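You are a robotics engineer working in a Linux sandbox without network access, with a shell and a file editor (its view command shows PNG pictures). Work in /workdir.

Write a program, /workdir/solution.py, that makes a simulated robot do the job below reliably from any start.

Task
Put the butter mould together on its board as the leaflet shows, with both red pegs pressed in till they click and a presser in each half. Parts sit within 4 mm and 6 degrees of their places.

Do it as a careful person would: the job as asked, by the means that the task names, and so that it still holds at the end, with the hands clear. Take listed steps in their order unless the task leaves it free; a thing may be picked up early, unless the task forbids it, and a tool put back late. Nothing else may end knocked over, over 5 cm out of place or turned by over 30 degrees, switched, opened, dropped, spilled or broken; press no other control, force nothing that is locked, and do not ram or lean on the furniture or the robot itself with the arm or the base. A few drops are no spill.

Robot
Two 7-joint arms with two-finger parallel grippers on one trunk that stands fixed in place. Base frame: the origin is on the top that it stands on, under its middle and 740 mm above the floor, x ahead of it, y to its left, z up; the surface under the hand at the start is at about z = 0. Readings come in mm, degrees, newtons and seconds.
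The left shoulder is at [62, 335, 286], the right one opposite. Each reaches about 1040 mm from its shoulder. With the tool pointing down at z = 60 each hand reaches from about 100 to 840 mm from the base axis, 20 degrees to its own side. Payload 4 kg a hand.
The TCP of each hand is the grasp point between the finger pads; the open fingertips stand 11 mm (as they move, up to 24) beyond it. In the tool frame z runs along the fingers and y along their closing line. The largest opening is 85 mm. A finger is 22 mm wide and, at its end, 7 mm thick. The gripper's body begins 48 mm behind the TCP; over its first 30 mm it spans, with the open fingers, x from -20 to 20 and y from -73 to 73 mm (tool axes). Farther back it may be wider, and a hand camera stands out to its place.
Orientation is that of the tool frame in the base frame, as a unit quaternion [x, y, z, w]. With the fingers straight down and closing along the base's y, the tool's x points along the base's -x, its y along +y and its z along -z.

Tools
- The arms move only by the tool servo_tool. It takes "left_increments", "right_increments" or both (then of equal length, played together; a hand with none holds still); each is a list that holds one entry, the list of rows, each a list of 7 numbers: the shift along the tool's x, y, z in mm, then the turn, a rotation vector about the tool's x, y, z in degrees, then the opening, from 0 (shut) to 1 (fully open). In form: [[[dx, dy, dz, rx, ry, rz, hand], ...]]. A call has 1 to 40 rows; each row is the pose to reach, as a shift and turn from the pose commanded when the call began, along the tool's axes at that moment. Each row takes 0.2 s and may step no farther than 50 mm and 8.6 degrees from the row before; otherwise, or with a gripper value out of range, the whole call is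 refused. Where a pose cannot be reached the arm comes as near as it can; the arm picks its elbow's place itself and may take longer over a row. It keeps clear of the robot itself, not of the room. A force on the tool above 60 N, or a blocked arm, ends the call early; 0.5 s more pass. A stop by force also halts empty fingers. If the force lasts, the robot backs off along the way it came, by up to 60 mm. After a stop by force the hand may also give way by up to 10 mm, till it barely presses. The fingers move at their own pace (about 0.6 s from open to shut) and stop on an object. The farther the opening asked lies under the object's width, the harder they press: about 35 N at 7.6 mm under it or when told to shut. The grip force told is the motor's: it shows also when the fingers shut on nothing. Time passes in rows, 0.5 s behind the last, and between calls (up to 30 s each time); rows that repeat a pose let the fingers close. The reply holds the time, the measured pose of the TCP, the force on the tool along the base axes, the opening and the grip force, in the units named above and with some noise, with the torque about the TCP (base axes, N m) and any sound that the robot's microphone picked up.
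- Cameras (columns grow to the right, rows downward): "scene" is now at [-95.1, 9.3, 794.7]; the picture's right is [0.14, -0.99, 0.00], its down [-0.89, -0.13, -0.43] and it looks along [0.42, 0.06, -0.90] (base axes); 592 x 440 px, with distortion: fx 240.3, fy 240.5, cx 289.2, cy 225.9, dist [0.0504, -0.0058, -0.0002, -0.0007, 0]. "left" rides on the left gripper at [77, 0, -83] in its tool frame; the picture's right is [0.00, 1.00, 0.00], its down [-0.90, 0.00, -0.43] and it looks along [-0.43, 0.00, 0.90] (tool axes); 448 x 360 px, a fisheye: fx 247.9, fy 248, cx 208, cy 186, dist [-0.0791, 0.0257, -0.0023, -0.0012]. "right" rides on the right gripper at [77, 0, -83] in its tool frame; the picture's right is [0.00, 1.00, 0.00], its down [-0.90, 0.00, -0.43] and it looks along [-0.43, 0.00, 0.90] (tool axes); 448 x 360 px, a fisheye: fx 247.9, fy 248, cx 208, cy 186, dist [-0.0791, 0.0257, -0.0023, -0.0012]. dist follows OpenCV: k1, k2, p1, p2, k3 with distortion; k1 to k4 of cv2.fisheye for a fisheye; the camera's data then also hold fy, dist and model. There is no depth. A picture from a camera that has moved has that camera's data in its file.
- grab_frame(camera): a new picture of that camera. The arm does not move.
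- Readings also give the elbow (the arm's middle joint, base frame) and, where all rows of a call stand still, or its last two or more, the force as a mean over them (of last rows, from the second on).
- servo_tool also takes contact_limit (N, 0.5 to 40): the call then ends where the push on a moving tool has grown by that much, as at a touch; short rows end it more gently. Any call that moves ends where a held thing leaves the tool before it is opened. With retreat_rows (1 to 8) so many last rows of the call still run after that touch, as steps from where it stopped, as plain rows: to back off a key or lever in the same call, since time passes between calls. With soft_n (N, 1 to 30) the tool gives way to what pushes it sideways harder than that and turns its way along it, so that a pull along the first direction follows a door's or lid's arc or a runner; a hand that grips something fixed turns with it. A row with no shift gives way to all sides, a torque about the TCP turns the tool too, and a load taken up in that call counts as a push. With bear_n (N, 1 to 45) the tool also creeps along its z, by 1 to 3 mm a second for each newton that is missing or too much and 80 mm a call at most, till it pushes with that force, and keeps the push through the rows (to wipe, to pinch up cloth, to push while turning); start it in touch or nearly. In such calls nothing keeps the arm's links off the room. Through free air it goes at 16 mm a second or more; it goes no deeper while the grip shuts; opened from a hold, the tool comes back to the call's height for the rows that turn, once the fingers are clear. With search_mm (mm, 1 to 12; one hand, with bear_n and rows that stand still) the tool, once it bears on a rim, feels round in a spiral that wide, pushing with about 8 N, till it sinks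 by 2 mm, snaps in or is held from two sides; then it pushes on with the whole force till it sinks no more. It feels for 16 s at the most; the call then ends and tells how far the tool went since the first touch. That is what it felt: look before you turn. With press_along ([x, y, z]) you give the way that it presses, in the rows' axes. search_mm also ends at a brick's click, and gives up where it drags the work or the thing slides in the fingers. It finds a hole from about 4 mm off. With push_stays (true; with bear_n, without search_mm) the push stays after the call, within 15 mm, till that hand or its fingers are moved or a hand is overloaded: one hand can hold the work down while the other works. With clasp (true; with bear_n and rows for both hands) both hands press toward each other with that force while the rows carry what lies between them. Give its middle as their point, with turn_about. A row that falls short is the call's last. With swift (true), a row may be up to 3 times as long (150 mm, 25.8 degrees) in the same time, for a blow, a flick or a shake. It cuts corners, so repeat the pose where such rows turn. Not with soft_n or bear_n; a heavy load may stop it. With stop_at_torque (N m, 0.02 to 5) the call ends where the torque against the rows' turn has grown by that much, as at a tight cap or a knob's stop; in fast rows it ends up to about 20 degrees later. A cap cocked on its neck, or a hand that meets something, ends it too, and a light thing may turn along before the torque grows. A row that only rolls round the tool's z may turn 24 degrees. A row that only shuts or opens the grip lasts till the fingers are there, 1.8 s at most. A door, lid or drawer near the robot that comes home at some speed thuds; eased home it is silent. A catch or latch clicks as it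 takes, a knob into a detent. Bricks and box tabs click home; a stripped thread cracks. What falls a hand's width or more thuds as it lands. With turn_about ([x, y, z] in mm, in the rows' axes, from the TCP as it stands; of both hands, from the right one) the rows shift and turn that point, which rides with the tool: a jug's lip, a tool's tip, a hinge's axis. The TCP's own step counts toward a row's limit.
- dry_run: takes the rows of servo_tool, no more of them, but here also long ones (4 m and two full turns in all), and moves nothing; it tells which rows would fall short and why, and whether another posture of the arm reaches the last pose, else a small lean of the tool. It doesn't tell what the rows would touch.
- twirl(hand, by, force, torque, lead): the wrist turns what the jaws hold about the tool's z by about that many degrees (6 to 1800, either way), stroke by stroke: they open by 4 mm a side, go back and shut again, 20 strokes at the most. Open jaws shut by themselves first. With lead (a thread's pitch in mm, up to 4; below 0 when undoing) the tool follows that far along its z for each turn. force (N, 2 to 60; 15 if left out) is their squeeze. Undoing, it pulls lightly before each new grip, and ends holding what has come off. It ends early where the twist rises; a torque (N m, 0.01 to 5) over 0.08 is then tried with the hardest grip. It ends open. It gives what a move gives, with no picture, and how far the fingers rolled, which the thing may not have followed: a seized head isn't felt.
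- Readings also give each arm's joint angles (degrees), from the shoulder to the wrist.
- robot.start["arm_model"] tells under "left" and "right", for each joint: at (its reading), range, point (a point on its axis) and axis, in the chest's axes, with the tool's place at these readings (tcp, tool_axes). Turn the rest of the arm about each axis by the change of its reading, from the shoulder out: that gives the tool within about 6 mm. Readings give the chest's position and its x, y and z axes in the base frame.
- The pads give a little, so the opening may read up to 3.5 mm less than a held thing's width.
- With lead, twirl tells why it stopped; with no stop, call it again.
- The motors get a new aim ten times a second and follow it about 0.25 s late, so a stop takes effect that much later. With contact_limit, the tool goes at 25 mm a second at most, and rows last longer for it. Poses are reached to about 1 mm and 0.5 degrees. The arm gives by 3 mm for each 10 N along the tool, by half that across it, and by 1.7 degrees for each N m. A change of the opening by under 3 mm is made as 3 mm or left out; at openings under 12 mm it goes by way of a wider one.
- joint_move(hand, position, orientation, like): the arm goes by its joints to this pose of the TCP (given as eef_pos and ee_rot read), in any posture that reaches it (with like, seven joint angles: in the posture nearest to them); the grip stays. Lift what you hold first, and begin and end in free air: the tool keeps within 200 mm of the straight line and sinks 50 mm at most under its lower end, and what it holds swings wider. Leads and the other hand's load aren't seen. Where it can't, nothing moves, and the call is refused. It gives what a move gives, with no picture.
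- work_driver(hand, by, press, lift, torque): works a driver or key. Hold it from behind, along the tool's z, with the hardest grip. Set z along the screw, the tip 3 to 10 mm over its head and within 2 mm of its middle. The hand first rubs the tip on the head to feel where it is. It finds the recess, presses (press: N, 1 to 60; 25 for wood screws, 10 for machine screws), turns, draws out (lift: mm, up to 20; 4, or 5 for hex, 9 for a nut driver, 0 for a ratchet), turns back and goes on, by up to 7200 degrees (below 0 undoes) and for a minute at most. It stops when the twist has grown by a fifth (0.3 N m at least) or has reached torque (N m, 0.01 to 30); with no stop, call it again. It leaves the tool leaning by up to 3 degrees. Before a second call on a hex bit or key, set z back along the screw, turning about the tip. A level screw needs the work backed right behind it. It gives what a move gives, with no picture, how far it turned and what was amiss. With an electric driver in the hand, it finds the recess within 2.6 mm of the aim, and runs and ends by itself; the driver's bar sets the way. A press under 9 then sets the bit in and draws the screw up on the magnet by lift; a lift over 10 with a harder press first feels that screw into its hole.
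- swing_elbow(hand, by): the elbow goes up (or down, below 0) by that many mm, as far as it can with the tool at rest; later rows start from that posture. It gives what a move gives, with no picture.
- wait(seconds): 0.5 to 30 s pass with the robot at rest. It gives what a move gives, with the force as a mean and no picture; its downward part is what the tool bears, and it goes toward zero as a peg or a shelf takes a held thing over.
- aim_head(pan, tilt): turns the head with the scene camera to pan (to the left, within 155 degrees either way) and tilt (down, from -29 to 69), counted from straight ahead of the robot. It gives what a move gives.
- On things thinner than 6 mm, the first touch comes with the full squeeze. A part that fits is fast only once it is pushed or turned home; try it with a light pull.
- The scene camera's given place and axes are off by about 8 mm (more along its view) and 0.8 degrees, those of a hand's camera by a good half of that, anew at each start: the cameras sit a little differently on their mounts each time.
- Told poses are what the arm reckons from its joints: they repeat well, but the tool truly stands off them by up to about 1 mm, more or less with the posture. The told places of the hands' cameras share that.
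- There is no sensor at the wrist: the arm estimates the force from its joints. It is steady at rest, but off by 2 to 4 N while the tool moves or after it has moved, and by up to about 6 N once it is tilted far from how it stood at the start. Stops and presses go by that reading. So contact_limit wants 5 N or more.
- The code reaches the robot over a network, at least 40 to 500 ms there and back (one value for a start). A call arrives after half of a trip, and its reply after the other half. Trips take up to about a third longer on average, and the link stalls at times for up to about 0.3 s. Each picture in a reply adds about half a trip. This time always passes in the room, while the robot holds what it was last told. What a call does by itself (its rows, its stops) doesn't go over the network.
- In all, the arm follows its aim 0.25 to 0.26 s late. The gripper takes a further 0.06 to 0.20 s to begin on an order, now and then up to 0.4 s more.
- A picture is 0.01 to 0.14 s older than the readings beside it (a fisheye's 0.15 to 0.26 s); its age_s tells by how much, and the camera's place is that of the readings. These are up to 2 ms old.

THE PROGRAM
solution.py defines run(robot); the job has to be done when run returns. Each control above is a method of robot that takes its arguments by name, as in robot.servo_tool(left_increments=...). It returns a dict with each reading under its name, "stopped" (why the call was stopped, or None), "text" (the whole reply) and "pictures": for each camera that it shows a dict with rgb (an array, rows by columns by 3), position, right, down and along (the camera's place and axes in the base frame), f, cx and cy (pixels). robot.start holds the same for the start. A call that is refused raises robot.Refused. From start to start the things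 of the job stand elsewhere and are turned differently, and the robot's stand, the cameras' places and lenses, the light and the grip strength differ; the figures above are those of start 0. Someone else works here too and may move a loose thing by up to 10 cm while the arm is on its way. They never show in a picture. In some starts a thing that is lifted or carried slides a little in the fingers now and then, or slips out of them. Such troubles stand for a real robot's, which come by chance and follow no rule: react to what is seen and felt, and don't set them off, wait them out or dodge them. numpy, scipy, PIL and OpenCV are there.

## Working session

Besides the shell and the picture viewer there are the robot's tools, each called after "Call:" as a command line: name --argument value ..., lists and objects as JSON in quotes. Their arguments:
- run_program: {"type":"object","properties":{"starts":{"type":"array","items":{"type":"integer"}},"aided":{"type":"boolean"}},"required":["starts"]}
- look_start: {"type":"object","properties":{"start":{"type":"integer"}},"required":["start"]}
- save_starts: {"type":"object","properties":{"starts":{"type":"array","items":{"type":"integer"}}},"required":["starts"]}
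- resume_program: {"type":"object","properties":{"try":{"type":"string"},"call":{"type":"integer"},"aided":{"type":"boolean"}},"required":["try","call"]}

Start 0 reads:
time_s: 0.0
left_eef_pos: [452.8, 80.5, 320.2]
left_ee_rot: [0.0, 1.0, 0.0, 0.0]
left_ft_force: [0.0, 0.0, 0.0]
left_moment: [0.0, 0.0, 0.0]
left_width: 85.1
left_grasp_force: 0.0
left_joint angles: [19.1, 23.0, -20.4, 76.6, 7.9, 81.8, 140.8]
left_elbow: [215.9, 282.1, 674.0]
right_eef_pos: [520.8, -400.5, 305.7]
right_ee_rot: [0.0, 1.0, -0.001, 0.001]
right_ft_force: [0.0, 0.0, 0.0]
right_moment: [0.0, 0.0, 0.0]
right_width: 85.1
right_grasp_force: 0.1
right_joint angles: [27.9, 29.7, 61.1, 80.7, -25.9, 84.3, -147.7]
right_elbow: [253.0, -238.1, 648.1]
chest position: [-0.0, -0.2, 285.7]
chest axes: [[1.0, 0.0, 0.0], [0.0, 1.0, 0.0], [0.0, 0.0, 1.0]]
head pan, tilt: [8.2, 64.7]
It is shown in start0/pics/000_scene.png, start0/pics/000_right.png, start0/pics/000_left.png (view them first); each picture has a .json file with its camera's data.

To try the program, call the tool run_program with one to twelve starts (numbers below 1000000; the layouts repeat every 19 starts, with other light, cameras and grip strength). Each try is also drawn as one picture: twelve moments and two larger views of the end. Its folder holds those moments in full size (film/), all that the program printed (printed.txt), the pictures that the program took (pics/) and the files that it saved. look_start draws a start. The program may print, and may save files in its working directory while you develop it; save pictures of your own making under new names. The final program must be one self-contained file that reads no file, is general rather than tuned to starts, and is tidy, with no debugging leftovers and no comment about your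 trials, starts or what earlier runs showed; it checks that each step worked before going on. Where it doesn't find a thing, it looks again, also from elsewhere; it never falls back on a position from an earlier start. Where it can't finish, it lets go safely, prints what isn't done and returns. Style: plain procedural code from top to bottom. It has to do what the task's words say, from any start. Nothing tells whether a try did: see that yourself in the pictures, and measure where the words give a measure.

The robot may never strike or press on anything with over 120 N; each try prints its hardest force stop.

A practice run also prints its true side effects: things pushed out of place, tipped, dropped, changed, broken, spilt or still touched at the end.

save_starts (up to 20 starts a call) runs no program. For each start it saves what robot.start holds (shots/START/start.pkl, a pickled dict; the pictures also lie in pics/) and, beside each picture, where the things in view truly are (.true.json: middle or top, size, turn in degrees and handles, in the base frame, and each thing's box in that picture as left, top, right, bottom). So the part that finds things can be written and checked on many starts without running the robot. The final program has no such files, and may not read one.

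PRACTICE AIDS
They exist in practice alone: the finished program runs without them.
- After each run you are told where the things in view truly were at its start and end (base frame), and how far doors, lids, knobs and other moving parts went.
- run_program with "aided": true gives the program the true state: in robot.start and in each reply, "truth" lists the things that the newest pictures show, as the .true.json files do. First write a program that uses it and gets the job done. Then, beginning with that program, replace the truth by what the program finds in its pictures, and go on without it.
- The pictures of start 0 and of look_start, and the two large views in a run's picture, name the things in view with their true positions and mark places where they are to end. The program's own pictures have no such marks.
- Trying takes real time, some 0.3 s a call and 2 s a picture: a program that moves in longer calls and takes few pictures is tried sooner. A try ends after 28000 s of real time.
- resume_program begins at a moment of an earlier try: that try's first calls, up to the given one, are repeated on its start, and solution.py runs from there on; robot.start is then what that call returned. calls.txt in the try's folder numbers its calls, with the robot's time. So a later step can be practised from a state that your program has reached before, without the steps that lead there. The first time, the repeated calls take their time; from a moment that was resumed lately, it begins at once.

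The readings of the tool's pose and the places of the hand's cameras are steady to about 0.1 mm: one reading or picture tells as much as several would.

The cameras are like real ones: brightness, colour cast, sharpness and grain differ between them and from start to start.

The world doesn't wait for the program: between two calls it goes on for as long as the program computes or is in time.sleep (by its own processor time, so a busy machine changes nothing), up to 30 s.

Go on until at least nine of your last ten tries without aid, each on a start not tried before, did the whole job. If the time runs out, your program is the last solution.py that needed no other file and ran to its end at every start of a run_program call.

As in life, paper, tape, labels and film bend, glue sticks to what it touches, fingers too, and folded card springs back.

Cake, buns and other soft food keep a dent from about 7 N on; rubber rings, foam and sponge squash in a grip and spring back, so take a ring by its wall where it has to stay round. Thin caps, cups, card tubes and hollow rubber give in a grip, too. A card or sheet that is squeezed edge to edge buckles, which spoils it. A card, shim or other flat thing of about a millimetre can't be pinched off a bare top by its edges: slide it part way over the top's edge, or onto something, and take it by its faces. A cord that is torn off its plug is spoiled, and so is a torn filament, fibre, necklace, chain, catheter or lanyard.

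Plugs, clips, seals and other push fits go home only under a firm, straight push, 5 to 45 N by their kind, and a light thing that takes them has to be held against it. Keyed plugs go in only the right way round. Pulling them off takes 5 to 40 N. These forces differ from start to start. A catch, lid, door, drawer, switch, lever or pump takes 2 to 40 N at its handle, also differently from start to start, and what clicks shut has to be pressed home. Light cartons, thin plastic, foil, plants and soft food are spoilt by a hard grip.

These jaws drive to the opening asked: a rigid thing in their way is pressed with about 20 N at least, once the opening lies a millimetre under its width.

```bash
cd /workdir; ls -laR . | head -50; cat start0/pics/*.json; nproc; free -g; python3 -c "import cv2, scipy, numpy; print(cv2.__version__, scipy.__version__, numpy.__version__)"
```

```text
.:
total 16
drwxr-xr-x  4 agent agent 4096 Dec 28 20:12 .
drwxr-xr-x 22 root  root  4096 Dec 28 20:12 ..
drwxr-xr-x  2 agent agent 4096 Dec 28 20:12 pics
drwxr-xr-x  3 agent agent 4096 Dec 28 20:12 start0

./pics:
total 8
drwxr-xr-x 2 agent agent 4096 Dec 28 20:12 .
drwxr-xr-x 4 agent agent 4096 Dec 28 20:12 ..

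./start0:
total 12
drwxr-xr-x 3 agent agent 4096 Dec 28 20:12 .
drwxr-xr-x 4 agent agent 4096 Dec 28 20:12 ..
drwxr-xr-x 2 agent agent 4096 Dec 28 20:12 pics

./start0/pics:
total 912
drwxr-xr-x 2 agent agent   4096 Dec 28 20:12 .
drwxr-xr-x 3 agent agent   4096 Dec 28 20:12 ..
-rw-r--r-- 1 agent agent    270 Jan  1  1970 000_left.json
-rw-r--r-- 1 agent agent 284009 Jan  1  1970 000_left.png
-rw-r--r-- 1 agent agent    272 Jan  1  1970 000_right.json
-rw-r--r-- 1 agent agent 219417 Jan  1  1970 000_right.png
-rw-r--r-- 1 agent agent    271 Jan  1  1970 000_scene.json
-rw-r--r-- 1 agent agent 404916 Jan  1  1970 000_scene.png
{"position": [376.1, 81.4, 403.1], "right": [-0.0015, 1.0, -0.001], "down": [0.9024, 0.0018, 0.4309], "along": [0.4309, -0.0003, -0.9024], "f": 247.9, "cx": 208.0, "cy": 186.0, "fy": 248.0, "dist": [-0.0791, 0.0257, -0.0023, -0.0012], "model": "fisheye", "age_s": 0.248}{"position": [444.4, -400.9, 388.6], "right": [-0.0004, 1.0, -0.0024], "down": [0.9015, 0.0014, 0.4327], "along": [0.4327, -0.002, -0.9015], "f": 247.9, "cx": 208.0, "cy": 186.0, "fy": 248.0, "dist": [-0.0791, 0.0257, -0.0023, -0.0012], "model": "fisheye", "age_s": 0.204}{"position": [-95.1, 9.3, 794.7], "right": [0.142, -0.9899, 0.0], "down": [-0.8946, -0.1283, -0.428], "along": [0.4237, 0.0608, -0.9038], "f": 240.3, "cx": 289.2, "cy": 225.9, "fy": 240.5, "dist": [0.0504, -0.0058, -0.0002, -0.0007, 0], "model": "radial", "age_s": 0.139}2
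               total        used        free      shared  buff/cache   available
Mem:               3           0           3           0           0           3
Swap:              0           0           0
4.12.0 1.16.1 2.3.5
```

View /workdir/start0/pics/000_scene.png

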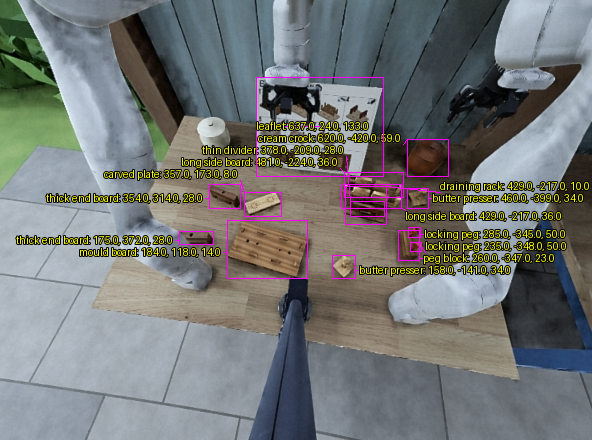

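View /workdir/start0/pics/000_right.png

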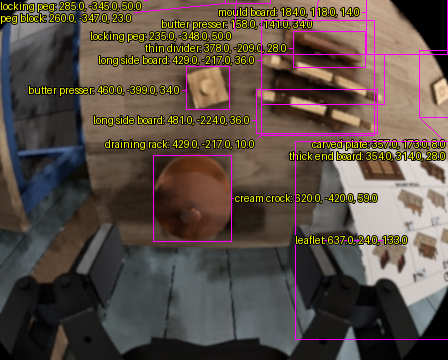

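View /workdir/start0/pics/000_left.png

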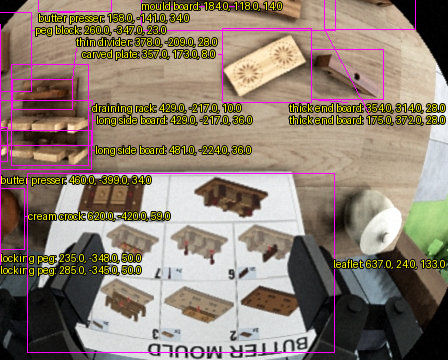

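Call:
save_starts --starts '[0,1,2,3,4,5,6,7,8,9,10,11,12,13,14,15,16,17,18]'

```text
shots/0: start.pkl, pics/000_scene.true.json, pics/000_right.true.json, pics/000_left.true.json
shots/1: start.pkl, pics/000_scene.true.json, pics/000_right.true.json, pics/000_left.true.json
shots/2: start.pkl, pics/000_scene.true.json, pics/000_right.true.json, pics/000_left.true.json
shots/3: start.pkl, pics/000_scene.true.json, pics/000_right.true.json, pics/000_left.true.json
shots/4: start.pkl, pics/000_scene.true.json, pics/000_right.true.json, pics/000_left.true.json
shots/5: start.pkl, pics/000_scene.true.json, pics/000_right.true.json, pics/000_left.true.json
shots/6: start.pkl, pics/000_scene.true.json, pics/000_right.true.json, pics/000_left.true.json
shots/7: start.pkl, pics/000_scene.true.json, pics/000_right.true.json, pics/000_left.true.json
shots/8: start.pkl, pics/000_scene.true.json, pics/000_right.true.json, pics/000_left.true.json
shots/9: start.pkl, pics/000_scene.true.json, pics/000_right.true.json, pics/000_left.true.json
shots/10: start.pkl, pics/000_scene.true.json, pics/000_right.true.json, pics/000_left.true.json
shots/11: start.pkl, pics/000_scene.true.json, pics/000_right.true.json, pics/000_left.true.json
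shots/12: start.pkl, pics/000_scene.true.json, pics/000_right.true.json, pics/000_left.true.json
shots/13: start.pkl, pics/000_scene.true.json, pics/000_right.true.json, pics/000_left.true.json
shots/14: start.pkl, pics/000_scene.true.json, pics/000_right.true.json, pics/000_left.true.json
shots/15: start.pkl, pics/000_scene.true.json, pics/000_right.true.json, pics/000_left.true.json
shots/16: start.pkl, pics/000_scene.true.json, pics/000_right.true.json, pics/000_left.true.json
shots/17: start.pkl, pics/000_scene.true.json, pics/000_right.true.json, pics/000_left.true.json
shots/18: start.pkl, pics/000_scene.true.json, pics/000_right.true.json, pics/000_left.true.json
```

Call:
look_start --start 1

```text
time_s: 0.0
left_eef_pos: [404.5, 517.7, 283.3]
left_ee_rot: [0.0, 1.0, 0.0, 0.0]
left_ft_force: [0.0, 0.0, 0.0]
left_moment: [0.0, 0.0, 0.0]
left_width: 85.3
left_grasp_force: 0.1
left_joint angles: [-2.9, 14.0, 32.9, 96.9, -8.0, 71.6, -142.4]
left_elbow: [165.1, 342.1, 693.2]
right_eef_pos: [370.2, 68.8, 270.4]
right_ee_rot: [0.002, 1.0, 0.002, 0.001]
right_ft_force: [0.0, 0.0, 0.0]
right_moment: [0.0, 0.0, 0.0]
right_width: 85.3
right_grasp_force: 0.1
right_joint angles: [52.4, 28.3, 0.8, 75.8, -0.4, 75.8, 128.2]
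right_elbow: [186.1, -174.8, 655.9]
chest position: [-0.1, 0.0, 285.9]
chest axes: [[1.0, 0.0, 0.0], [0.0, 1.0, 0.0], [0.0, 0.0, 1.0]]
head pan, tilt: [15.8, 65.0]
pictures: runs/002_start1/pics/000_scene.png, runs/002_start1/pics/000_right.png, runs/002_start1/pics/000_left.png
```

```bash
cd /workdir; cat shots/0/pics/000_scene.true.json; echo; python3 -c "
import pickle
s=pickle.load(open('shots/0/start.pkl','rb'))
for k,v in s.items():
    if k=='pictures':
        for c,p in v.items(): print(c,{a:(b.shape if hasattr(b,'shape') and b.ndim>1 else b) for a,b in p.items()})
    else: print(k,repr(v))
"; ls -R shots/0 runs
```

```text
{"time_s": 0.0, "things": [{"name": "mould board", "centre": [184.0, 118.0, 14.0], "size": [240.0, 140.0, 27.0], "yaw": 82.0, "tilt": 0, "foot_top_z": [0.0, 27.0], "box": [227, 220, 307, 278]}, {"name": "carved plate", "centre": [357.0, 173.0, 8.0], "size": [125.0, 51.0, 15.0], "yaw": 123.0, "tilt": 0, "foot_top_z": [0.0, 15.0], "box": [244, 192, 281, 216]}, {"name": "long side board", "centre": [429.0, -217.0, 36.0], "size": [200.0, 12.0, 56.0], "yaw": -98.0, "tilt": 0, "foot_top_z": [8.0, 64.0], "box": [341, 184, 401, 208]}, {"name": "thick end board", "centre": [354.0, 314.0, 28.0], "size": [108.0, 22.0, 56.0], "yaw": -107.0, "tilt": 0, "foot_top_z": [0.0, 56.0], "box": [209, 184, 240, 208]}, {"name": "butter presser", "centre": [158.0, -141.0, 34.0], "size": [57.0, 50.0, 68.0], "yaw": 140.0, "tilt": 0, "foot_top_z": [0.0, 68.0], "box": [332, 255, 355, 278]}, {"name": "long side board", "centre": [481.0, -224.0, 36.0], "size": [200.0, 12.0, 56.0], "yaw": -98.0, "tilt": 0, "foot_top_z": [8.0, 64.0], "box": [344, 172, 403, 197]}, {"name": "thick end board", "centre": [175.0, 372.0, 28.0], "size": [108.0, 22.0, 56.0], "yaw": 98.0, "tilt":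 0, "foot_top_z": [0.0, 56.0], "box": [179, 231, 213, 244]}, {"name": "butter presser", "centre": [460.0, -399.0, 34.0], "size": [57.0, 50.0, 68.0], "yaw": 17.0, "tilt": 0, "foot_top_z": [0.0, 68.0], "box": [407, 188, 428, 208]}, {"name": "thin divider", "centre": [378.0, -209.0, 28.0], "size": [108.0, 10.0, 41.0], "yaw": -98.0, "tilt": 0, "foot_top_z": [8.0, 49.0], "box": [350, 201, 384, 216]}, {"name": "locking peg", "centre": [235.0, -348.0, 50.0], "size": [18.0, 18.0, 88.0], "yaw": -87.0, "tilt": 0, "foot_top_z": [6.0, 94.0], "box": [410, 242, 421, 251]}, {"name": "locking peg", "centre": [285.0, -345.0, 50.0], "size": [18.0, 18.0, 88.0], "yaw": -87.0, "tilt": 0, "foot_top_z": [6.0, 94.0], "box": [408, 227, 420, 237]}, {"name": "cream crock", "centre": [620.0, -420.0, 59.0], "size": [116.0, 116.0, 118.0], "yaw": -90.0, "tilt": 0, "foot_top_z": [0.0, 118.0], "box": [407, 139, 448, 176]}, {"name": "leaflet", "centre": [637.0, 24.0, 133.0], "size": [420.0, 193.0, 265.0], "yaw": -89.0, "tilt": 0, "foot_top_z": [0.0, 265.0], "box": [256, 77, 383, 176]}, {"name": "draining rack", "centre": [429.0, -217.0, 10.0], "size": [140.0, 156.0, 20.0], "yaw": -98.0, "tilt": 0, "foot_top_z": [0.0, 20.0], "box": [345, 186, 386, 224]}, {"name": "peg block", "centre": [260.0, -347.0, 23.0], "size": [40.0, 90.0, 46.0], "yaw": -87.0, "tilt": 0, "foot_top_z": [0.0, 46.0], "box": [398, 230, 419, 260]}]}
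stopped None
text 'time_s: 0.0\nleft_eef_pos: [452.8, 80.5, 320.2]\nleft_ee_rot: [0.0, 1.0, 0.0, 0.0]\nleft_ft_force: [0.0, 0.0, 0.0]\nleft_moment: [0.0, 0.0, 0.0]\nleft_width: 85.1\nleft_grasp_force: 0.0\nleft_joint angles: [19.1, 23.0, -20.4, 76.6, 7.9, 81.8, 140.8]\nleft_elbow: [215.9, 282.1, 674.0]\nright_eef_pos: [520.8, -400.5, 305.7]\nright_ee_rot: [0.0, 1.0, -0.001, 0.001]\nright_ft_force: [0.0, 0.0, 0.0]\nright_moment: [0.0, 0.0, 0.0]\nright_width: 85.1\nright_grasp_force: 0.1\nright_joint angles: [27.9, 29.7, 61.1, 80.7, -25.9, 84.3, -147.7]\nright_elbow: [253.0, -238.1, 648.1]\nchest position: [-0.0, -0.2, 285.7]\nchest axes: [[1.0, 0.0, 0.0], [0.0, 1.0, 0.0], [0.0, 0.0, 1.0]]\nhead pan, tilt: [8.2, 64.7]'
time_s 0.0
left_eef_pos [452.8, 80.5, 320.2]
left_ee_rot [0.0, 1.0, 0.0, 0.0]
left_ft_force [0.0, 0.0, 0.0]
left_moment [0.0, 0.0, 0.0]
left_width 85.1
left_grasp_force 0.0
left_joint angles [19.1, 23.0, -20.4, 76.6, 7.9, 81.8, 140.8]
left_elbow [215.9, 282.1, 674.0]
right_eef_pos [520.8, -400.5, 305.7]
right_ee_rot [0.0, 1.0, -0.001, 0.001]
right_ft_force [0.0, 0.0, 0.0]
right_moment [0.0, 0.0, 0.0]
right_width 85.1
right_grasp_force 0.1
right_joint angles [27.9, 29.7, 61.1, 80.7, -25.9, 84.3, -147.7]
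right_elbow [253.0, -238.1, 648.1]
chest position [-0.0, -0.2, 285.7]
chest axes [[1.0, 0.0, 0.0], [0.0, 1.0, 0.0], [0.0, 0.0, 1.0]]
head pan, tilt [8.2, 64.7]
scene {'position': array([-95.1,   9.3, 794.7]), 'right': array([ 0.142 , -0.9899,  0.    ]), 'down': array([-0.8946, -0.1283, -0.428 ]), 'along': array([ 0.4237,  0.0608, -0.9038]), 'f': 240.3, 'cx': 289.2, 'cy': 225.9, 'fy': 240.5, 'dist': array([ 0.0504, -0.0058, -0.0002, -0.0007,  0.    ]), 'model': 'radial', 'age_s': 0.139, 'rgb': (440, 592, 3)}
right {'position': array([ 444.4, -400.9,  388.6]), 'right': array([-4.0e-04,  1.0e+00, -2.4e-03]), 'down': array([0.9015, 0.0014, 0.4327]), 'along': array([ 0.4327, -0.002 , -0.9015]), 'f': 247.9, 'cx': 208.0, 'cy': 186.0, 'fy': 248.0, 'dist': array([-0.0791,  0.0257, -0.0023, -0.0012]), 'model': 'fisheye', 'age_s': 0.204, 'rgb': (360, 448, 3)}
left {'position': array([376.1,  81.4, 403.1]), 'right': array([-0.0015,  1.    , -0.001 ]), 'down': array([0.9024, 0.0018, 0.4309]), 'along': array([ 4.309e-01, -3.000e-04, -9.024e-01]), 'f': 247.9, 'cx': 208.0, 'cy': 186.0, 'fy': 248.0, 'dist': array([-0.0791,  0.0257, -0.0023, -0.0012]), 'model': 'fisheye', 'age_s': 0.248, 'rgb': (360, 448, 3)}
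arm_model {'left': {'at': [19.13, 23.05, -20.39, 76.56, 7.93, 81.76, 140.85], 'range': [[-175.0, 175.0], [-126.0, 126.0], [-175.0, 175.0], [2.0, 145.0], [-175.0, 175.0], [-117.0, 117.0], [-175.0, 175.0]], 'point': [[60.0, 330.0, -128.3], [61.8, 335.1, 0.0], [141.7, 314.1, 193.6], [215.6, 282.2, 388.1], [371.7, 146.9, 359.1], [452.9, 80.6, 344.0], [452.8, 80.5, 176.5]], 'axis': [[0.0, 0.0, -1.0], [0.3276, 0.9448, 0.0], [0.3699, -0.1283, 0.9202], [0.61, 0.7806, -0.1364], [0.7676, -0.6248, -0.143], [0.6313, 0.7755, 0.0002], [0.0003, 0.0, -1.0]], 'slides': [False, False, False, False, False, False, False], 'tcp': [452.9, 80.5, 34.5], 'tool_axes': [[-1.0, -0.0001, -0.0003], [-0.0001, 1.0, 0.0], [0.0003, 0.0, -1.0]]}, 'right': {'at': [27.88, 29.74, 61.1, 80.73, -25.87, 84.31, -147.68], 'range': [[-175.0, 175.0], [-126.0, 126.0], [-175.0, 175.0], [2.0, 145.0], [-175.0, 175.0], [-117.0, 117.0], [-175.0, 175.0]], 'point': [[60.0, -330.0, -128.3], [62.5, -334.8, 0.0], [157.7, -291.6, 182.7], [252.8, -237.8, 362.6], [430.9, -343.8, 339.7], [520.0, -400.1, 329.4], [520.5, -400.2, 162.0]], 'axis': [[0.0, 0.0, 1.0], [-0.4676, 0.8839, 0.0], [-0.4384, -0.2319, -0.8683], [0.4459, 0.7827, -0.4342], [-0.8408, 0.5327, 0.0967], [0.5352, 0.8447, 0.0], [-0.0021, 0.0013, 1.0]], 'slides': [False, False, False, False, False, False, False], 'tcp': [520.8, -400.4, 19.9], 'tool_axes': [[-1.0, 0.0006, -0.0021], [0.0006, 1.0, -0.0013], [0.0021, -0.0013, -1.0]]}}
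runs:
002_start1

runs/002_start1:
pics

runs/002_start1/pics:
000_left.json
000_left.png
000_right.json
000_right.png
000_scene.json
000_scene.png

shots/0:
pics
start.pkl

shots/0/pics:
000_left.json
000_left.png
000_left.true.json
000_right.json
000_right.png
000_right.true.json
000_scene.json
000_scene.png
000_scene.true.json
```

View /workdir/runs/002_start1/pics/000_scene.png

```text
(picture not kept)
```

```bash
cd /workdir; mkdir -p dev; cat > dev/ov.py <<'E'
import pickle, json, numpy as np, cv2
ims=[]
for i in range(19):
    s=pickle.load(open(f'shots/{i}/start.pkl','rb'))
    im=s['pictures']['scene']['rgb'][:,:,::-1].copy()
    cv2.putText(im,str(i),(5,25),0,0.9,(0,255,255),2)
    ims.append(im)
    t={}
    for c in ('scene','left','right'):
        for th in json.load(open(f'shots/{i}/pics/000_{c}.true.json'))['things']:
            t[(th['name'],tuple(th['centre']))]=th
    print('==',i,s['left_eef_pos'],s['right_eef_pos'],s['chest position'],s['head pan, tilt'],s['pictures']['scene']['position'], s['pictures']['scene']['f'],s['pictures']['left']['f'],s['pictures']['left']['rgb'].shape,s['pictures']['scene']['rgb'].shape)
    for k in sorted(t):
        th=t[k]; print('   ',th['name'],th['centre'],th['size'],th['yaw'],th['tilt'])
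for k in range(0,19,6):
    g=ims[k:k+6]
    while len(g)<6: g.append(np.zeros_like(ims[0]))
    g=[cv2.resize(x,(592,440)) for x in g]
    cv2.imwrite(f'dev/ov{k//6}.png',np.vstack([np.hstack(g[:3]),np.hstack(g[3:])]))
E
python3 dev/ov.py
```

```text
== 0 [452.8, 80.5, 320.2] [520.8, -400.5, 305.7] [-0.0, -0.2, 285.7] [8.2, 64.7] [-95.1   9.3 794.7] 240.3 247.9 (360, 448, 3) (440, 592, 3)
    butter presser [158.0, -141.0, 34.0] [57.0, 50.0, 68.0] 140.0 0
    butter presser [460.0, -399.0, 34.0] [57.0, 50.0, 68.0] 17.0 0
    carved plate [357.0, 173.0, 8.0] [125.0, 51.0, 15.0] 123.0 0
    cream crock [620.0, -420.0, 59.0] [116.0, 116.0, 118.0] -90.0 0
    draining rack [429.0, -217.0, 10.0] [140.0, 156.0, 20.0] -98.0 0
    leaflet [637.0, 24.0, 133.0] [420.0, 193.0, 265.0] -89.0 0
    locking peg [235.0, -348.0, 50.0] [18.0, 18.0, 88.0] -87.0 0
    locking peg [285.0, -345.0, 50.0] [18.0, 18.0, 88.0] -87.0 0
    long side board [429.0, -217.0, 36.0] [200.0, 12.0, 56.0] -98.0 0
    long side board [481.0, -224.0, 36.0] [200.0, 12.0, 56.0] -98.0 0
    mould board [184.0, 118.0, 14.0] [240.0, 140.0, 27.0] 82.0 0
    peg block [260.0, -347.0, 23.0] [40.0, 90.0, 46.0] -87.0 0
    thick end board [175.0, 372.0, 28.0] [108.0, 22.0, 56.0] 98.0 0
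    thick end board [354.0, 314.0, 28.0] [108.0, 22.0, 56.0] -107.0 0
    thin divider [378.0, -209.0, 28.0] [108.0, 10.0, 41.0] -98.0 0
== 1 [404.5, 517.7, 283.3] [370.2, 68.8, 270.4] [-0.1, 0.0, 285.9] [15.8, 65.0] [-97.3  17.8 794.3] 282.7 247.9 (360, 448, 3) (440, 592, 3)
    butter presser [-11.0, -157.0, 34.0] [57.0, 50.0, 68.0] -53.0 0
    butter presser [40.0, 213.0, 34.0] [57.0, 50.0, 68.0] -169.0 0
    carved plate [470.0, 160.0, 8.0] [125.0, 51.0, 15.0] 62.0 0
    draining rack [173.0, 147.0, 10.0] [140.0, 156.0, 20.0] -129.0 0
    leaflet [584.0, -32.0, 133.0] [420.0, 193.0, 265.0] -140.0 0
    locking peg [138.0, -52.0, 50.0] [18.0, 18.0, 88.0] -149.0 0
    locking peg [164.0, -95.0, 50.0] [18.0, 18.0, 88.0] -149.0 0
    long side board [173.0, 147.0, 36.0] [200.0, 12.0, 56.0] -129.0 0
    long side board [213.0, 114.0, 36.0] [200.0, 12.0, 56.0] -129.0 0
    mould board [303.0, 385.0, 14.0] [240.0, 140.0, 27.0] 173.0 0
    peg block [151.0, -73.0, 23.0] [40.0, 90.0, 46.0] -149.0 0
    thick end board [528.0, 266.0, 28.0] [108.0, 22.0, 56.0] -33.0 0
    thick end board [632.0, 444.0, 28.0] [108.0, 22.0, 56.0] 14.0 0
    thin divider [132.0, 179.0, 28.0] [108.0, 10.0, 41.0] -129.0 0
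== 2 [375.6, 18.4, 272.2] [476.3, -370.9, 320.1] [0.0, -0.1, 285.6] [-4.9, 66.6] [-97.3  -5.3 792.5] 253.6 247.9 (360, 448, 3) (440, 592, 3)
    butter presser [305.0, -514.0, 34.0] [57.0, 50.0, 68.0] 26.0 0
    butter presser [338.0, -246.0, 34.0] [57.0, 50.0, 68.0] -162.0 0
    carved plate [343.0, -4.0, 8.0] [125.0, 51.0, 15.0] -141.0 0
    cream crock [570.0, -420.0, 59.0] [116.0, 116.0, 118.0] -90.0 0
    draining rack [144.0, -167.0, 10.0] [140.0, 156.0, 20.0] -104.0 0
    leaflet [600.0, 20.0, 133.0] [420.0, 193.0, 265.0] -89.0 0
    locking peg [216.0, -396.0, 50.0] [18.0, 18.0, 88.0] -69.0 0
    locking peg [262.0, -378.0, 50.0] [18.0, 18.0, 88.0] -69.0 0
    long side board [144.0, -167.0, 36.0] [200.0, 12.0, 56.0] -104.0 0
    long side board [194.0, -179.0, 36.0] [200.0, 12.0, 56.0] -104.0 0
    mould board [177.0, 97.0, 14.0] [240.0, 140.0, 27.0] -83.0 0
    peg block [239.0, -387.0, 23.0] [40.0, 90.0, 46.0] -69.0 0
    thick end board [348.0, 407.0, 28.0] [108.0, 22.0, 56.0] -6.0 0
    thick end board [366.0, 298.0, 28.0] [108.0, 22.0, 56.0] 66.0 0
    thin divider [93.0, -154.0, 28.0] [108.0, 10.0, 41.0] -104.0 0
== 3 [431.8, 156.5, 334.9] [464.6, -282.1, 316.7] [0.1, 0.2, 285.9] [-0.7, 63.4] [-92.6  -0.8 796.2] 214.4 247.9 (360, 448, 3) (440, 592, 3)
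    butter crock [570.0, 370.0, 59.0] [116.0, 116.0, 118.0] -90.0 0
    butter presser [215.0, -419.0, 34.0] [57.0, 50.0, 68.0] -81.0 0
    butter presser [416.0, -229.0, 34.0] [57.0, 50.0, 68.0] -12.0 0
    carved plate [394.0, 27.0, 8.0] [125.0, 51.0, 15.0] 48.0 0
    cream crock [570.0, -470.0, 59.0] [116.0, 116.0, 118.0] -90.0 0
    draining rack [260.0, -229.0, 10.0] [140.0, 156.0, 20.0] -59.0 0
    leaflet [581.0, 21.0, 133.0] [420.0, 193.0, 265.0] -91.0 0
    locking peg [281.0, -403.0, 50.0] [18.0, 18.0, 88.0] -92.0 0
    locking peg [331.0, -404.0, 50.0] [18.0, 18.0, 88.0] -92.0 0
    long side board [260.0, -229.0, 36.0] [200.0, 12.0, 56.0] -59.0 0
    long side board [305.0, -202.0, 36.0] [200.0, 12.0, 56.0] -59.0 0
    mould board [226.0, 210.0, 14.0] [240.0, 140.0, 27.0] -101.0 0
    peg block [306.0, -404.0, 23.0] [40.0, 90.0, 46.0] -92.0 0
    thick end board [249.0, 455.0, 28.0] [108.0, 22.0, 56.0] -175.0 0
    thick end board [410.0, 247.0, 28.0] [108.0, 22.0, 56.0] -20.0 0
    thin divider [216.0, -256.0, 28.0] [108.0, 10.0, 41.0] -59.0 0
== 4 [540.3, 60.4, 316.6] [463.0, -478.4, 344.8] [-0.1, -0.1, 285.8] [-5.2, 63.7] [-93.4  -6.1 795.8] 262.8 247.9 (360, 448, 3) (440, 592, 3)
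    butter crock [570.0, 370.0, 59.0] [116.0, 116.0, 118.0] -90.0 0
    butter presser [315.0, -529.0, 34.0] [57.0, 50.0, 68.0] 174.0 0
    butter presser [421.0, -296.0, 34.0] [57.0, 50.0, 68.0] 120.0 0
    carved plate [352.0, -31.0, 8.0] [125.0, 51.0, 15.0] 101.0 0
    cream crock [570.0, -470.0, 59.0] [116.0, 116.0, 118.0] -90.0 0
    leaflet [571.0, -23.0, 133.0] [420.0, 193.0, 265.0] -92.0 0
    locking peg [302.0, -431.0, 50.0] [18.0, 18.0, 88.0] -63.0 0
    locking peg [347.0, -409.0, 50.0] [18.0, 18.0, 88.0] -63.0 0
    long side board [205.0, -192.0, 36.0] [200.0, 12.0, 56.0] -88.0 0
    long side board [257.0, -190.0, 36.0] [200.0, 12.0, 56.0] -88.0 0
    mould board [206.0, 155.0, 14.0] [240.0, 140.0, 27.0] -80.0 0
    peg block [324.0, -420.0, 23.0] [40.0, 90.0, 46.0] -63.0 0
    thick end board [309.0, 432.0, 28.0] [108.0, 22.0, 56.0] -44.0 0
    thick end board [334.0, 238.0, 28.0] [108.0, 22.0, 56.0] -97.0 0
    thin divider [153.0, -194.0, 28.0] [108.0, 10.0, 41.0] -88.0 0
== 5 [540.4, -55.7, 286.9] [410.7, -473.9, 283.9] [0.0, 0.1, 285.8] [-21.9, 63.8] [-98.  -25.  795.8] 255.2 247.9 (360, 448, 3) (440, 592, 3)
    butter crock [620.0, 220.0, 59.0] [116.0, 116.0, 118.0] -90.0 0
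    butter presser [262.0, -704.0, 34.0] [57.0, 50.0, 68.0] 112.0 0
    butter presser [423.0, -571.0, 34.0] [57.0, 50.0, 68.0] 37.0 0
    carved plate [485.0, -276.0, 8.0] [125.0, 51.0, 15.0] 86.0 0
    cream crock [620.0, -620.0, 59.0] [116.0, 116.0, 118.0] -90.0 0
    draining rack [264.0, -345.0, 10.0] [140.0, 156.0, 20.0] -53.0 0
    leaflet [635.0, -117.0, 133.0] [420.0, 193.0, 265.0] -91.0 0
    locking peg [280.0, -501.0, 50.0] [18.0, 18.0, 88.0] -85.0 0
    locking peg [330.0, -497.0, 50.0] [18.0, 18.0, 88.0] -85.0 0
    long side board [264.0, -345.0, 36.0] [200.0, 12.0, 56.0] -53.0 0
    long side board [306.0, -313.0, 36.0] [200.0, 12.0, 56.0] -53.0 0
    mould board [252.0, -68.0, 14.0] [240.0, 140.0, 27.0] -40.0 0
    peg block [305.0, -499.0, 23.0] [40.0, 90.0, 46.0] -85.0 0
    thick end board [132.0, 170.0, 28.0] [108.0, 22.0, 56.0] 135.0 0
    thick end board [389.0, 234.0, 28.0] [108.0, 22.0, 56.0] 5.0 0
    thin divider [223.0, -376.0, 28.0] [108.0, 10.0, 41.0] -53.0 0
== 6 [437.4, 142.4, 324.1] [481.1, -253.5, 294.6] [-0.1, 0.0, 286.0] [-1.1, 59.8] [-87.9  -1.4 800.6] 284.4 247.9 (360, 448, 3) (440, 592, 3)
    butter crock [570.0, 420.0, 59.0] [116.0, 116.0, 118.0] -90.0 0
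    butter presser [287.0, -441.0, 34.0] [57.0, 50.0, 68.0] -118.0 0
    butter presser [381.0, -252.0, 34.0] [57.0, 50.0, 68.0] -3.0 0
    carved plate [203.0, 23.0, 8.0] [125.0, 51.0, 15.0] -35.0 0
    cream crock [570.0, -420.0, 59.0] [116.0, 116.0, 118.0] -90.0 0
    draining rack [236.0, -182.0, 10.0] [140.0, 156.0, 20.0] -73.0 0
    leaflet [581.0, -84.0, 133.0] [420.0, 193.0, 265.0] -93.0 0
    locking peg [143.0, -358.0, 50.0] [18.0, 18.0, 88.0] -95.0 0
    locking peg [193.0, -363.0, 50.0] [18.0, 18.0, 88.0] -95.0 0
    long side board [236.0, -182.0, 36.0] [200.0, 12.0, 56.0] -73.0 0
    long side board [286.0, -167.0, 36.0] [200.0, 12.0, 56.0] -73.0 0
    mould board [222.0, 225.0, 14.0] [240.0, 140.0, 27.0] -91.0 0
    peg block [168.0, -361.0, 23.0] [40.0, 90.0, 46.0] -95.0 0
    thick end board [323.0, 489.0, 28.0] [108.0, 22.0, 56.0] 124.0 0
    thick end board [377.0, 329.0, 28.0] [108.0, 22.0, 56.0] -6.0 0
    thin divider [186.0, -197.0, 28.0] [108.0, 10.0, 41.0] -73.0 0
== 7 [372.9, -49.6, 242.8] [411.4, -630.0, 290.7] [0.2, 0.1, 285.8] [-12.7, 67.9] [-100.5  -13.5  791.1] 270.5 247.9 (360, 448, 3) (440, 592, 3)
    butter crock [570.0, 270.0, 59.0] [116.0, 116.0, 118.0] -90.0 0
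    butter presser [231.0, -616.0, 34.0] [57.0, 50.0, 68.0] -89.0 0
    butter presser [422.0, -476.0, 34.0] [57.0, 50.0, 68.0] 65.0 0
    carved plate [391.0, 0.0, 8.0] [125.0, 51.0, 15.0] 118.0 0
    cream crock [570.0, -570.0, 59.0] [116.0, 116.0, 118.0] -90.0 0
    draining rack [320.0, -304.0, 10.0] [140.0, 156.0, 20.0] -59.0 0
    leaflet [601.0, -166.0, 133.0] [420.0, 193.0, 265.0] -92.0 0
    locking peg [201.0, -493.0, 50.0] [18.0, 18.0, 88.0] -65.0 0
    locking peg [246.0, -472.0, 50.0] [18.0, 18.0, 88.0] -65.0 0
    long side board [320.0, -304.0, 36.0] [200.0, 12.0, 56.0] -59.0 0
    long side board [365.0, -277.0, 36.0] [200.0, 12.0, 56.0] -59.0 0
    mould board [222.0, 1.0, 14.0] [240.0, 140.0, 27.0] -75.0 0
    peg block [223.0, -483.0, 23.0] [40.0, 90.0, 46.0] -65.0 0
    thick end board [307.0, 192.0, 28.0] [108.0, 22.0, 56.0] -145.0 0
    thick end board [319.0, 315.0, 28.0] [108.0, 22.0, 56.0] 75.0 0
    thin divider [275.0, -330.0, 28.0] [108.0, 10.0, 41.0] -59.0 0
== 8 [543.3, -10.3, 316.5] [400.8, -555.0, 329.3] [0.0, -0.1, 285.8] [-7.1, 63.2] [-92.9  -8.4 796.4] 250.4 247.9 (360, 448, 3) (440, 592, 3)
    butter crock [620.0, 320.0, 59.0] [116.0, 116.0, 118.0] -90.0 0
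    butter presser [364.0, -271.0, 34.0] [57.0, 50.0, 68.0] -54.0 0
    butter presser [481.0, -552.0, 34.0] [57.0, 50.0, 68.0] 166.0 0
    carved plate [387.0, -31.0, 8.0] [125.0, 51.0, 15.0] 129.0 0
    cream crock [620.0, -520.0, 59.0] [116.0, 116.0, 118.0] -90.0 0
    leaflet [624.0, -25.0, 133.0] [420.0, 193.0, 265.0] -91.0 0
    locking peg [281.0, -438.0, 50.0] [18.0, 18.0, 88.0] -100.0 0
    locking peg [330.0, -447.0, 50.0] [18.0, 18.0, 88.0] -100.0 0
    long side board [214.0, -287.0, 36.0] [200.0, 12.0, 56.0] -98.0 0
    long side board [265.0, -294.0, 36.0] [200.0, 12.0, 56.0] -98.0 0
    mould board [185.0, 58.0, 14.0] [240.0, 140.0, 27.0] 64.0 0
    peg block [305.0, -443.0, 23.0] [40.0, 90.0, 46.0] -100.0 0
    thick end board [374.0, 408.0, 28.0] [108.0, 22.0, 56.0] 88.0 0
    thick end board [381.0, 233.0, 28.0] [108.0, 22.0, 56.0] 26.0 0
    thin divider [162.0, -280.0, 28.0] [108.0, 10.0, 41.0] -98.0 0
== 9 [445.8, 311.0, 281.8] [452.2, -83.2, 287.6] [0.0, -0.1, 285.8] [3.2, 68.3] [-99.7   3.4 790.7] 288.7 247.9 (360, 448, 3) (440, 592, 3)
    butter crock [620.0, 520.0, 59.0] [116.0, 116.0, 118.0] -90.0 0
    butter presser [275.0, -285.0, 34.0] [57.0, 50.0, 68.0] -130.0 0
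    butter presser [442.0, -450.0, 34.0] [57.0, 50.0, 68.0] 135.0 0
    carved plate [435.0, 302.0, 8.0] [125.0, 51.0, 15.0] -96.0 0
    cream crock [620.0, -320.0, 59.0] [116.0, 116.0, 118.0] -90.0 0
    draining rack [410.0, -97.0, 10.0] [140.0, 156.0, 20.0] -118.0 0
    leaflet [644.0, 118.0, 133.0] [420.0, 193.0, 265.0] -89.0 0
    locking peg [189.0, -161.0, 50.0] [18.0, 18.0, 88.0] -110.0 0
    locking peg [236.0, -178.0, 50.0] [18.0, 18.0, 88.0] -110.0 0
    long side board [410.0, -97.0, 36.0] [200.0, 12.0, 56.0] -118.0 0
    long side board [456.0, -121.0, 36.0] [200.0, 12.0, 56.0] -118.0 0
    mould board [268.0, 284.0, 14.0] [240.0, 140.0, 27.0] -101.0 0
    peg block [213.0, -169.0, 23.0] [40.0, 90.0, 46.0] -110.0 0
    thick end board [197.0, 490.0, 28.0] [108.0, 22.0, 56.0] -88.0 0
    thick end board [426.0, 512.0, 28.0] [108.0, 22.0, 56.0] -39.0 0
    thin divider [364.0, -73.0, 28.0] [108.0, 10.0, 41.0] -118.0 0
== 10 [498.8, 215.5, 267.9] [443.0, -124.8, 267.0] [-0.1, -0.2, 285.7] [3.4, 63.7] [-93.3   3.9 795.8] 241.7 247.9 (360, 448, 3) (440, 592, 3)
    butter crock [570.0, 520.0, 59.0] [116.0, 116.0, 118.0] -90.0 0
    butter presser [254.0, -401.0, 34.0] [57.0, 50.0, 68.0] -161.0 0
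    butter presser [404.0, -101.0, 34.0] [57.0, 50.0, 68.0] -100.0 0
    carved plate [396.0, 76.0, 8.0] [125.0, 51.0, 15.0] 89.0 0
    cream crock [570.0, -320.0, 59.0] [116.0, 116.0, 118.0] -90.0 0
    draining rack [257.0, -107.0, 10.0] [140.0, 156.0, 20.0] -62.0 0
    leaflet [579.0, 107.0, 133.0] [420.0, 193.0, 265.0] -90.0 0
    locking peg [159.0, -284.0, 50.0] [18.0, 18.0, 88.0] -56.0 0
    locking peg [201.0, -256.0, 50.0] [18.0, 18.0, 88.0] -56.0 0
    long side board [257.0, -107.0, 36.0] [200.0, 12.0, 56.0] -62.0 0
    long side board [303.0, -83.0, 36.0] [200.0, 12.0, 56.0] -62.0 0
    mould board [224.0, 250.0, 14.0] [240.0, 140.0, 27.0] -83.0 0
    peg block [180.0, -270.0, 23.0] [40.0, 90.0, 46.0] -56.0 0
    thick end board [157.0, 471.0, 28.0] [108.0, 22.0, 56.0] -67.0 0
    thick end board [314.0, 503.0, 28.0] [108.0, 22.0, 56.0] 133.0 0
    thin divider [211.0, -131.0, 28.0] [108.0, 10.0, 41.0] -62.0 0
== 11 [468.2, 380.7, 287.3] [371.6, -59.5, 318.9] [0.0, 0.3, 285.9] [12.8, 63.4] [-94.3  14.9 796.1] 298.2 247.9 (360, 448, 3) (440, 592, 3)
    butter crock [620.0, 520.0, 59.0] [116.0, 116.0, 118.0] -90.0 0
    butter presser [278.0, -289.0, 34.0] [57.0, 50.0, 68.0] -174.0 0
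    butter presser [468.0, -55.0, 34.0] [57.0, 50.0, 68.0] -14.0 0
    carved plate [406.0, 527.0, 8.0] [125.0, 51.0, 15.0] 71.0 0
    cream crock [620.0, -320.0, 59.0] [116.0, 116.0, 118.0] -90.0 0
    draining rack [217.0, -16.0, 10.0] [140.0, 156.0, 20.0] -56.0 0
    leaflet [602.0, 233.0, 133.0] [420.0, 193.0, 265.0] -93.0 0
    locking peg [152.0, -200.0, 50.0] [18.0, 18.0, 88.0] -72.0 0
    locking peg [199.0, -184.0, 50.0] [18.0, 18.0, 88.0] -72.0 0
    long side board [217.0, -16.0, 36.0] [200.0, 12.0, 56.0] -56.0 0
    long side board [260.0, 13.0, 36.0] [200.0, 12.0, 56.0] -56.0 0
    mould board [278.0, 250.0, 14.0] [240.0, 140.0, 27.0] 170.0 0
    peg block [175.0, -192.0, 23.0] [40.0, 90.0, 46.0] -72.0 0
    thick end board [277.0, 544.0, 28.0] [108.0, 22.0, 56.0] -14.0 0
    thick end board [292.0, 406.0, 28.0] [108.0, 22.0, 56.0] -27.0 0
    thin divider [174.0, -44.0, 28.0] [108.0, 10.0, 41.0] -56.0 0
== 12 [543.3, 9.2, 329.3] [490.2, -484.5, 250.9] [-0.1, -0.2, 286.0] [-12.4, 63.7] [-94.6 -14.4 795.8] 219.9 247.9 (360, 448, 3) (440, 592, 3)
    butter crock [620.0, 320.0, 59.0] [116.0, 116.0, 118.0] -90.0 0
    butter presser [109.0, -189.0, 34.0] [57.0, 50.0, 68.0] -168.0 0
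    butter presser [379.0, -532.0, 34.0] [57.0, 50.0, 68.0] 129.0 0
    carved plate [425.0, 59.0, 8.0] [125.0, 51.0, 15.0] -25.0 0
    cream crock [620.0, -520.0, 59.0] [116.0, 116.0, 118.0] -90.0 0
    draining rack [379.0, -251.0, 10.0] [140.0, 156.0, 20.0] -85.0 0
    leaflet [635.0, -98.0, 133.0] [420.0, 193.0, 265.0] -86.0 0
    locking peg [231.0, -435.0, 50.0] [18.0, 18.0, 88.0] -72.0 0
    locking peg [278.0, -420.0, 50.0] [18.0, 18.0, 88.0] -72.0 0
    long side board [379.0, -251.0, 36.0] [200.0, 12.0, 56.0] -85.0 0
    long side board [430.0, -246.0, 36.0] [200.0, 12.0, 56.0] -85.0 0
    mould board [196.0, 135.0, 14.0] [240.0, 140.0, 27.0] -115.0 0
    peg block [255.0, -428.0, 23.0] [40.0, 90.0, 46.0] -72.0 0
    thick end board [370.0, 363.0, 28.0] [108.0, 22.0, 56.0] 20.0 0
    thick end board [430.0, 261.0, 28.0] [108.0, 22.0, 56.0] 66.0 0
    thin divider [327.0, -256.0, 28.0] [108.0, 10.0, 41.0] -85.0 0
== 13 [376.5, 0.0, 265.3] [501.6, -549.2, 289.5] [0.0, -0.0, 285.8] [-24.3, 68.8] [-105.5  -24.5  790.2] 277.8 247.9 (360, 448, 3) (440, 592, 3)
    butter crock [520.0, 220.0, 59.0] [116.0, 116.0, 118.0] -90.0 0
    butter presser [185.0, -225.0, 34.0] [57.0, 50.0, 68.0] -147.0 0
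    butter presser [257.0, -590.0, 34.0] [57.0, 50.0, 68.0] -87.0 0
    carved plate [309.0, 206.0, 8.0] [125.0, 51.0, 15.0] -131.0 0
    cream crock [520.0, -620.0, 59.0] [116.0, 116.0, 118.0] -90.0 0
    draining rack [271.0, -409.0, 10.0] [140.0, 156.0, 20.0] -72.0 0
    leaflet [518.0, -175.0, 133.0] [420.0, 193.0, 265.0] -87.0 0
    locking peg [70.0, -579.0, 50.0] [18.0, 18.0, 88.0] -73.0 0
    long side board [271.0, -409.0, 36.0] [200.0, 12.0, 56.0] -72.0 0
    long side board [321.0, -393.0, 36.0] [200.0, 12.0, 56.0] -72.0 0
    mould board [223.0, -43.0, 14.0] [240.0, 140.0, 27.0] -86.0 0
    thick end board [29.0, 160.0, 28.0] [108.0, 22.0, 56.0] 166.0 0
    thick end board [151.0, 253.0, 28.0] [108.0, 22.0, 56.0] -92.0 0
    thin divider [222.0, -425.0, 28.0] [108.0, 10.0, 41.0] -72.0 0
== 14 [543.3, -6.2, 280.2] [449.2, -582.9, 244.0] [-0.1, 0.1, 285.9] [-1.0, 63.3] [-92.5  -1.2 796.3] 262.7 247.9 (360, 448, 3) (440, 592, 3)
    butter crock [520.0, 320.0, 59.0] [116.0, 116.0, 118.0] -90.0 0
    butter presser [299.0, -467.0, 34.0] [57.0, 50.0, 68.0] 51.0 0
    butter presser [326.0, -58.0, 34.0] [57.0, 50.0, 68.0] -140.0 0
    carved plate [422.0, 192.0, 8.0] [125.0, 51.0, 15.0] 29.0 0
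    cream crock [520.0, -520.0, 59.0] [116.0, 116.0, 118.0] -90.0 0
    leaflet [529.0, -100.0, 133.0] [420.0, 193.0, 265.0] -90.0 0
    locking peg [151.0, -460.0, 50.0] [18.0, 18.0, 88.0] -129.0 0
    locking peg [190.0, -492.0, 50.0] [18.0, 18.0, 88.0] -129.0 0
    long side board [164.0, -176.0, 36.0] [200.0, 12.0, 56.0] -88.0 0
    long side board [216.0, -174.0, 36.0] [200.0, 12.0, 56.0] -88.0 0
    mould board [178.0, 97.0, 14.0] [240.0, 140.0, 27.0] -89.0 0
    peg block [171.0, -476.0, 23.0] [40.0, 90.0, 46.0] -129.0 0
    thick end board [260.0, 430.0, 28.0] [108.0, 22.0, 56.0] 130.0 0
    thick end board [353.0, 316.0, 28.0] [108.0, 22.0, 56.0] -49.0 0
    thin divider [112.0, -177.0, 28.0] [108.0, 10.0, 41.0] -88.0 0
== 15 [502.3, 559.8, 248.8] [498.2, -335.2, 248.2] [-0.1, 0.0, 285.8] [20.3, 63.3] [-96.7  23.4 796.3] 236.4 247.9 (360, 448, 3) (440, 592, 3)
    butter crock [570.0, 570.0, 59.0] [116.0, 116.0, 118.0] -90.0 0
    butter presser [141.0, -222.0, 34.0] [57.0, 50.0, 68.0] 51.0 0
    butter presser [461.0, -237.0, 34.0] [57.0, 50.0, 68.0] -70.0 0
    carved plate [310.0, 489.0, 8.0] [125.0, 51.0, 15.0] -126.0 0
    cream crock [570.0, -270.0, 59.0] [116.0, 116.0, 118.0] -90.0 0
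    leaflet [587.0, 266.0, 133.0] [420.0, 193.0, 265.0] -89.0 0
    locking peg [293.0, -207.0, 50.0] [18.0, 18.0, 88.0] -61.0 0
    locking peg [337.0, -182.0, 50.0] [18.0, 18.0, 88.0] -61.0 0
    long side board [184.0, -3.0, 36.0] [200.0, 12.0, 56.0] -79.0 0
    long side board [235.0, 8.0, 36.0] [200.0, 12.0, 56.0] -79.0 0
    mould board [245.0, 247.0, 14.0] [240.0, 140.0, 27.0] -87.0 0
    peg block [315.0, -195.0, 23.0] [40.0, 90.0, 46.0] -61.0 0
    thick end board [175.0, 604.0, 28.0] [108.0, 22.0, 56.0] -61.0 0
    thin divider [133.0, -13.0, 28.0] [108.0, 10.0, 41.0] -79.0 0
== 16 [363.9, 95.7, 351.5] [464.3, -398.0, 277.0] [-0.0, -0.1, 285.7] [1.2, 62.0] [-90.7   1.4 797.9] 271.5 247.9 (360, 448, 3) (440, 592, 3)
    butter presser [214.0, -461.0, 34.0] [57.0, 50.0, 68.0] -110.0 0
    butter presser [545.0, -287.0, 34.0] [57.0, 50.0, 68.0] -98.0 0
    carved plate [331.0, -3.0, 8.0] [125.0, 51.0, 15.0] -106.0 0
    cream crock [620.0, -420.0, 59.0] [116.0, 116.0, 118.0] -90.0 0
    draining rack [276.0, -195.0, 10.0] [140.0, 156.0, 20.0] -98.0 0
    leaflet [607.0, 80.0, 133.0] [420.0, 193.0, 265.0] -102.0 0
    locking peg [268.0, -349.0, 50.0] [18.0, 18.0, 88.0] -96.0 0
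    locking peg [317.0, -354.0, 50.0] [18.0, 18.0, 88.0] -96.0 0
    long side board [276.0, -195.0, 36.0] [200.0, 12.0, 56.0] -98.0 0
    long side board [327.0, -202.0, 36.0] [200.0, 12.0, 56.0] -98.0 0
    mould board [218.0, 201.0, 14.0] [240.0, 140.0, 27.0] -1.0 0
    peg block [293.0, -352.0, 23.0] [40.0, 90.0, 46.0] -96.0 0
    thick end board [146.0, 442.0, 28.0] [108.0, 22.0, 56.0] 120.0 0
    thick end board [325.0, 374.0, 28.0] [108.0, 22.0, 56.0] 89.0 0
    thin divider [224.0, -187.0, 28.0] [108.0, 10.0, 41.0] -98.0 0
== 17 [487.1, 241.0, 264.5] [411.8, -204.8, 336.6] [-0.1, -0.1, 285.9] [6.6, 66.6] [-97.6   7.1 792.5] 272.1 247.9 (360, 448, 3) (440, 592, 3)
    butter crock [570.0, 470.0, 59.0] [116.0, 116.0, 118.0] -90.0 0
    butter presser [262.0, -480.0, 34.0] [57.0, 50.0, 68.0] 81.0 0
    butter presser [361.0, -173.0, 34.0] [57.0, 50.0, 68.0] -130.0 0
    carved plate [368.0, 73.0, 8.0] [125.0, 51.0, 15.0] -88.0 0
    cream crock [570.0, -370.0, 59.0] [116.0, 116.0, 118.0] -90.0 0
    draining rack [171.0, -158.0, 10.0] [140.0, 156.0, 20.0] -65.0 0
    leaflet [584.0, 21.0, 133.0] [420.0, 193.0, 265.0] -89.0 0
    locking peg [192.0, -354.0, 50.0] [18.0, 18.0, 88.0] -75.0 0
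    locking peg [241.0, -341.0, 50.0] [18.0, 18.0, 88.0] -75.0 0
    long side board [171.0, -158.0, 36.0] [200.0, 12.0, 56.0] -65.0 0
    long side board [218.0, -136.0, 36.0] [200.0, 12.0, 56.0] -65.0 0
    mould board [193.0, 133.0, 14.0] [240.0, 140.0, 27.0] 84.0 0
    peg block [217.0, -347.0, 23.0] [40.0, 90.0, 46.0] -75.0 0
    thick end board [200.0, 535.0, 28.0] [108.0, 22.0, 56.0] -50.0 0
    thick end board [255.0, 388.0, 28.0] [108.0, 22.0, 56.0] 27.0 0
    thin divider [124.0, -180.0, 28.0] [108.0, 10.0, 41.0] -65.0 0
== 18 [447.8, 104.3, 291.6] [477.9, -258.5, 299.2] [-0.0, 0.1, 285.6] [-4.9, 65.6] [-96.   -5.5 793.7] 219.9 247.9 (360, 448, 3) (440, 592, 3)
    butter crock [520.0, 420.0, 59.0] [116.0, 116.0, 118.0] -90.0 0
    butter presser [318.0, -146.0, 34.0] [57.0, 50.0, 68.0] -35.0 0
    butter presser [383.0, -360.0, 34.0] [57.0, 50.0, 68.0] 128.0 0
    carved plate [337.0, 116.0, 8.0] [125.0, 51.0, 15.0] -48.0 0
    cream crock [520.0, -420.0, 59.0] [116.0, 116.0, 118.0] -90.0 0
    leaflet [535.0, -39.0, 133.0] [420.0, 193.0, 265.0] -96.0 0
    locking peg [244.0, -363.0, 50.0] [18.0, 18.0, 88.0] -101.0 0
    locking peg [293.0, -373.0, 50.0] [18.0, 18.0, 88.0] -101.0 0
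    long side board [127.0, -151.0, 36.0] [200.0, 12.0, 56.0] -81.0 0
    long side board [179.0, -143.0, 36.0] [200.0, 12.0, 56.0] -81.0 0
    mould board [156.0, 125.0, 14.0] [240.0, 140.0, 27.0] -88.0 0
    peg block [268.0, -368.0, 23.0] [40.0, 90.0, 46.0] -101.0 0
    thick end board [295.0, 352.0, 28.0] [108.0, 22.0, 56.0] -177.0 0
    thick end board [401.0, 296.0, 28.0] [108.0, 22.0, 56.0] -63.0 0
    thin divider [76.0, -158.0, 28.0] [108.0, 10.0, 41.0] -81.0 0
```

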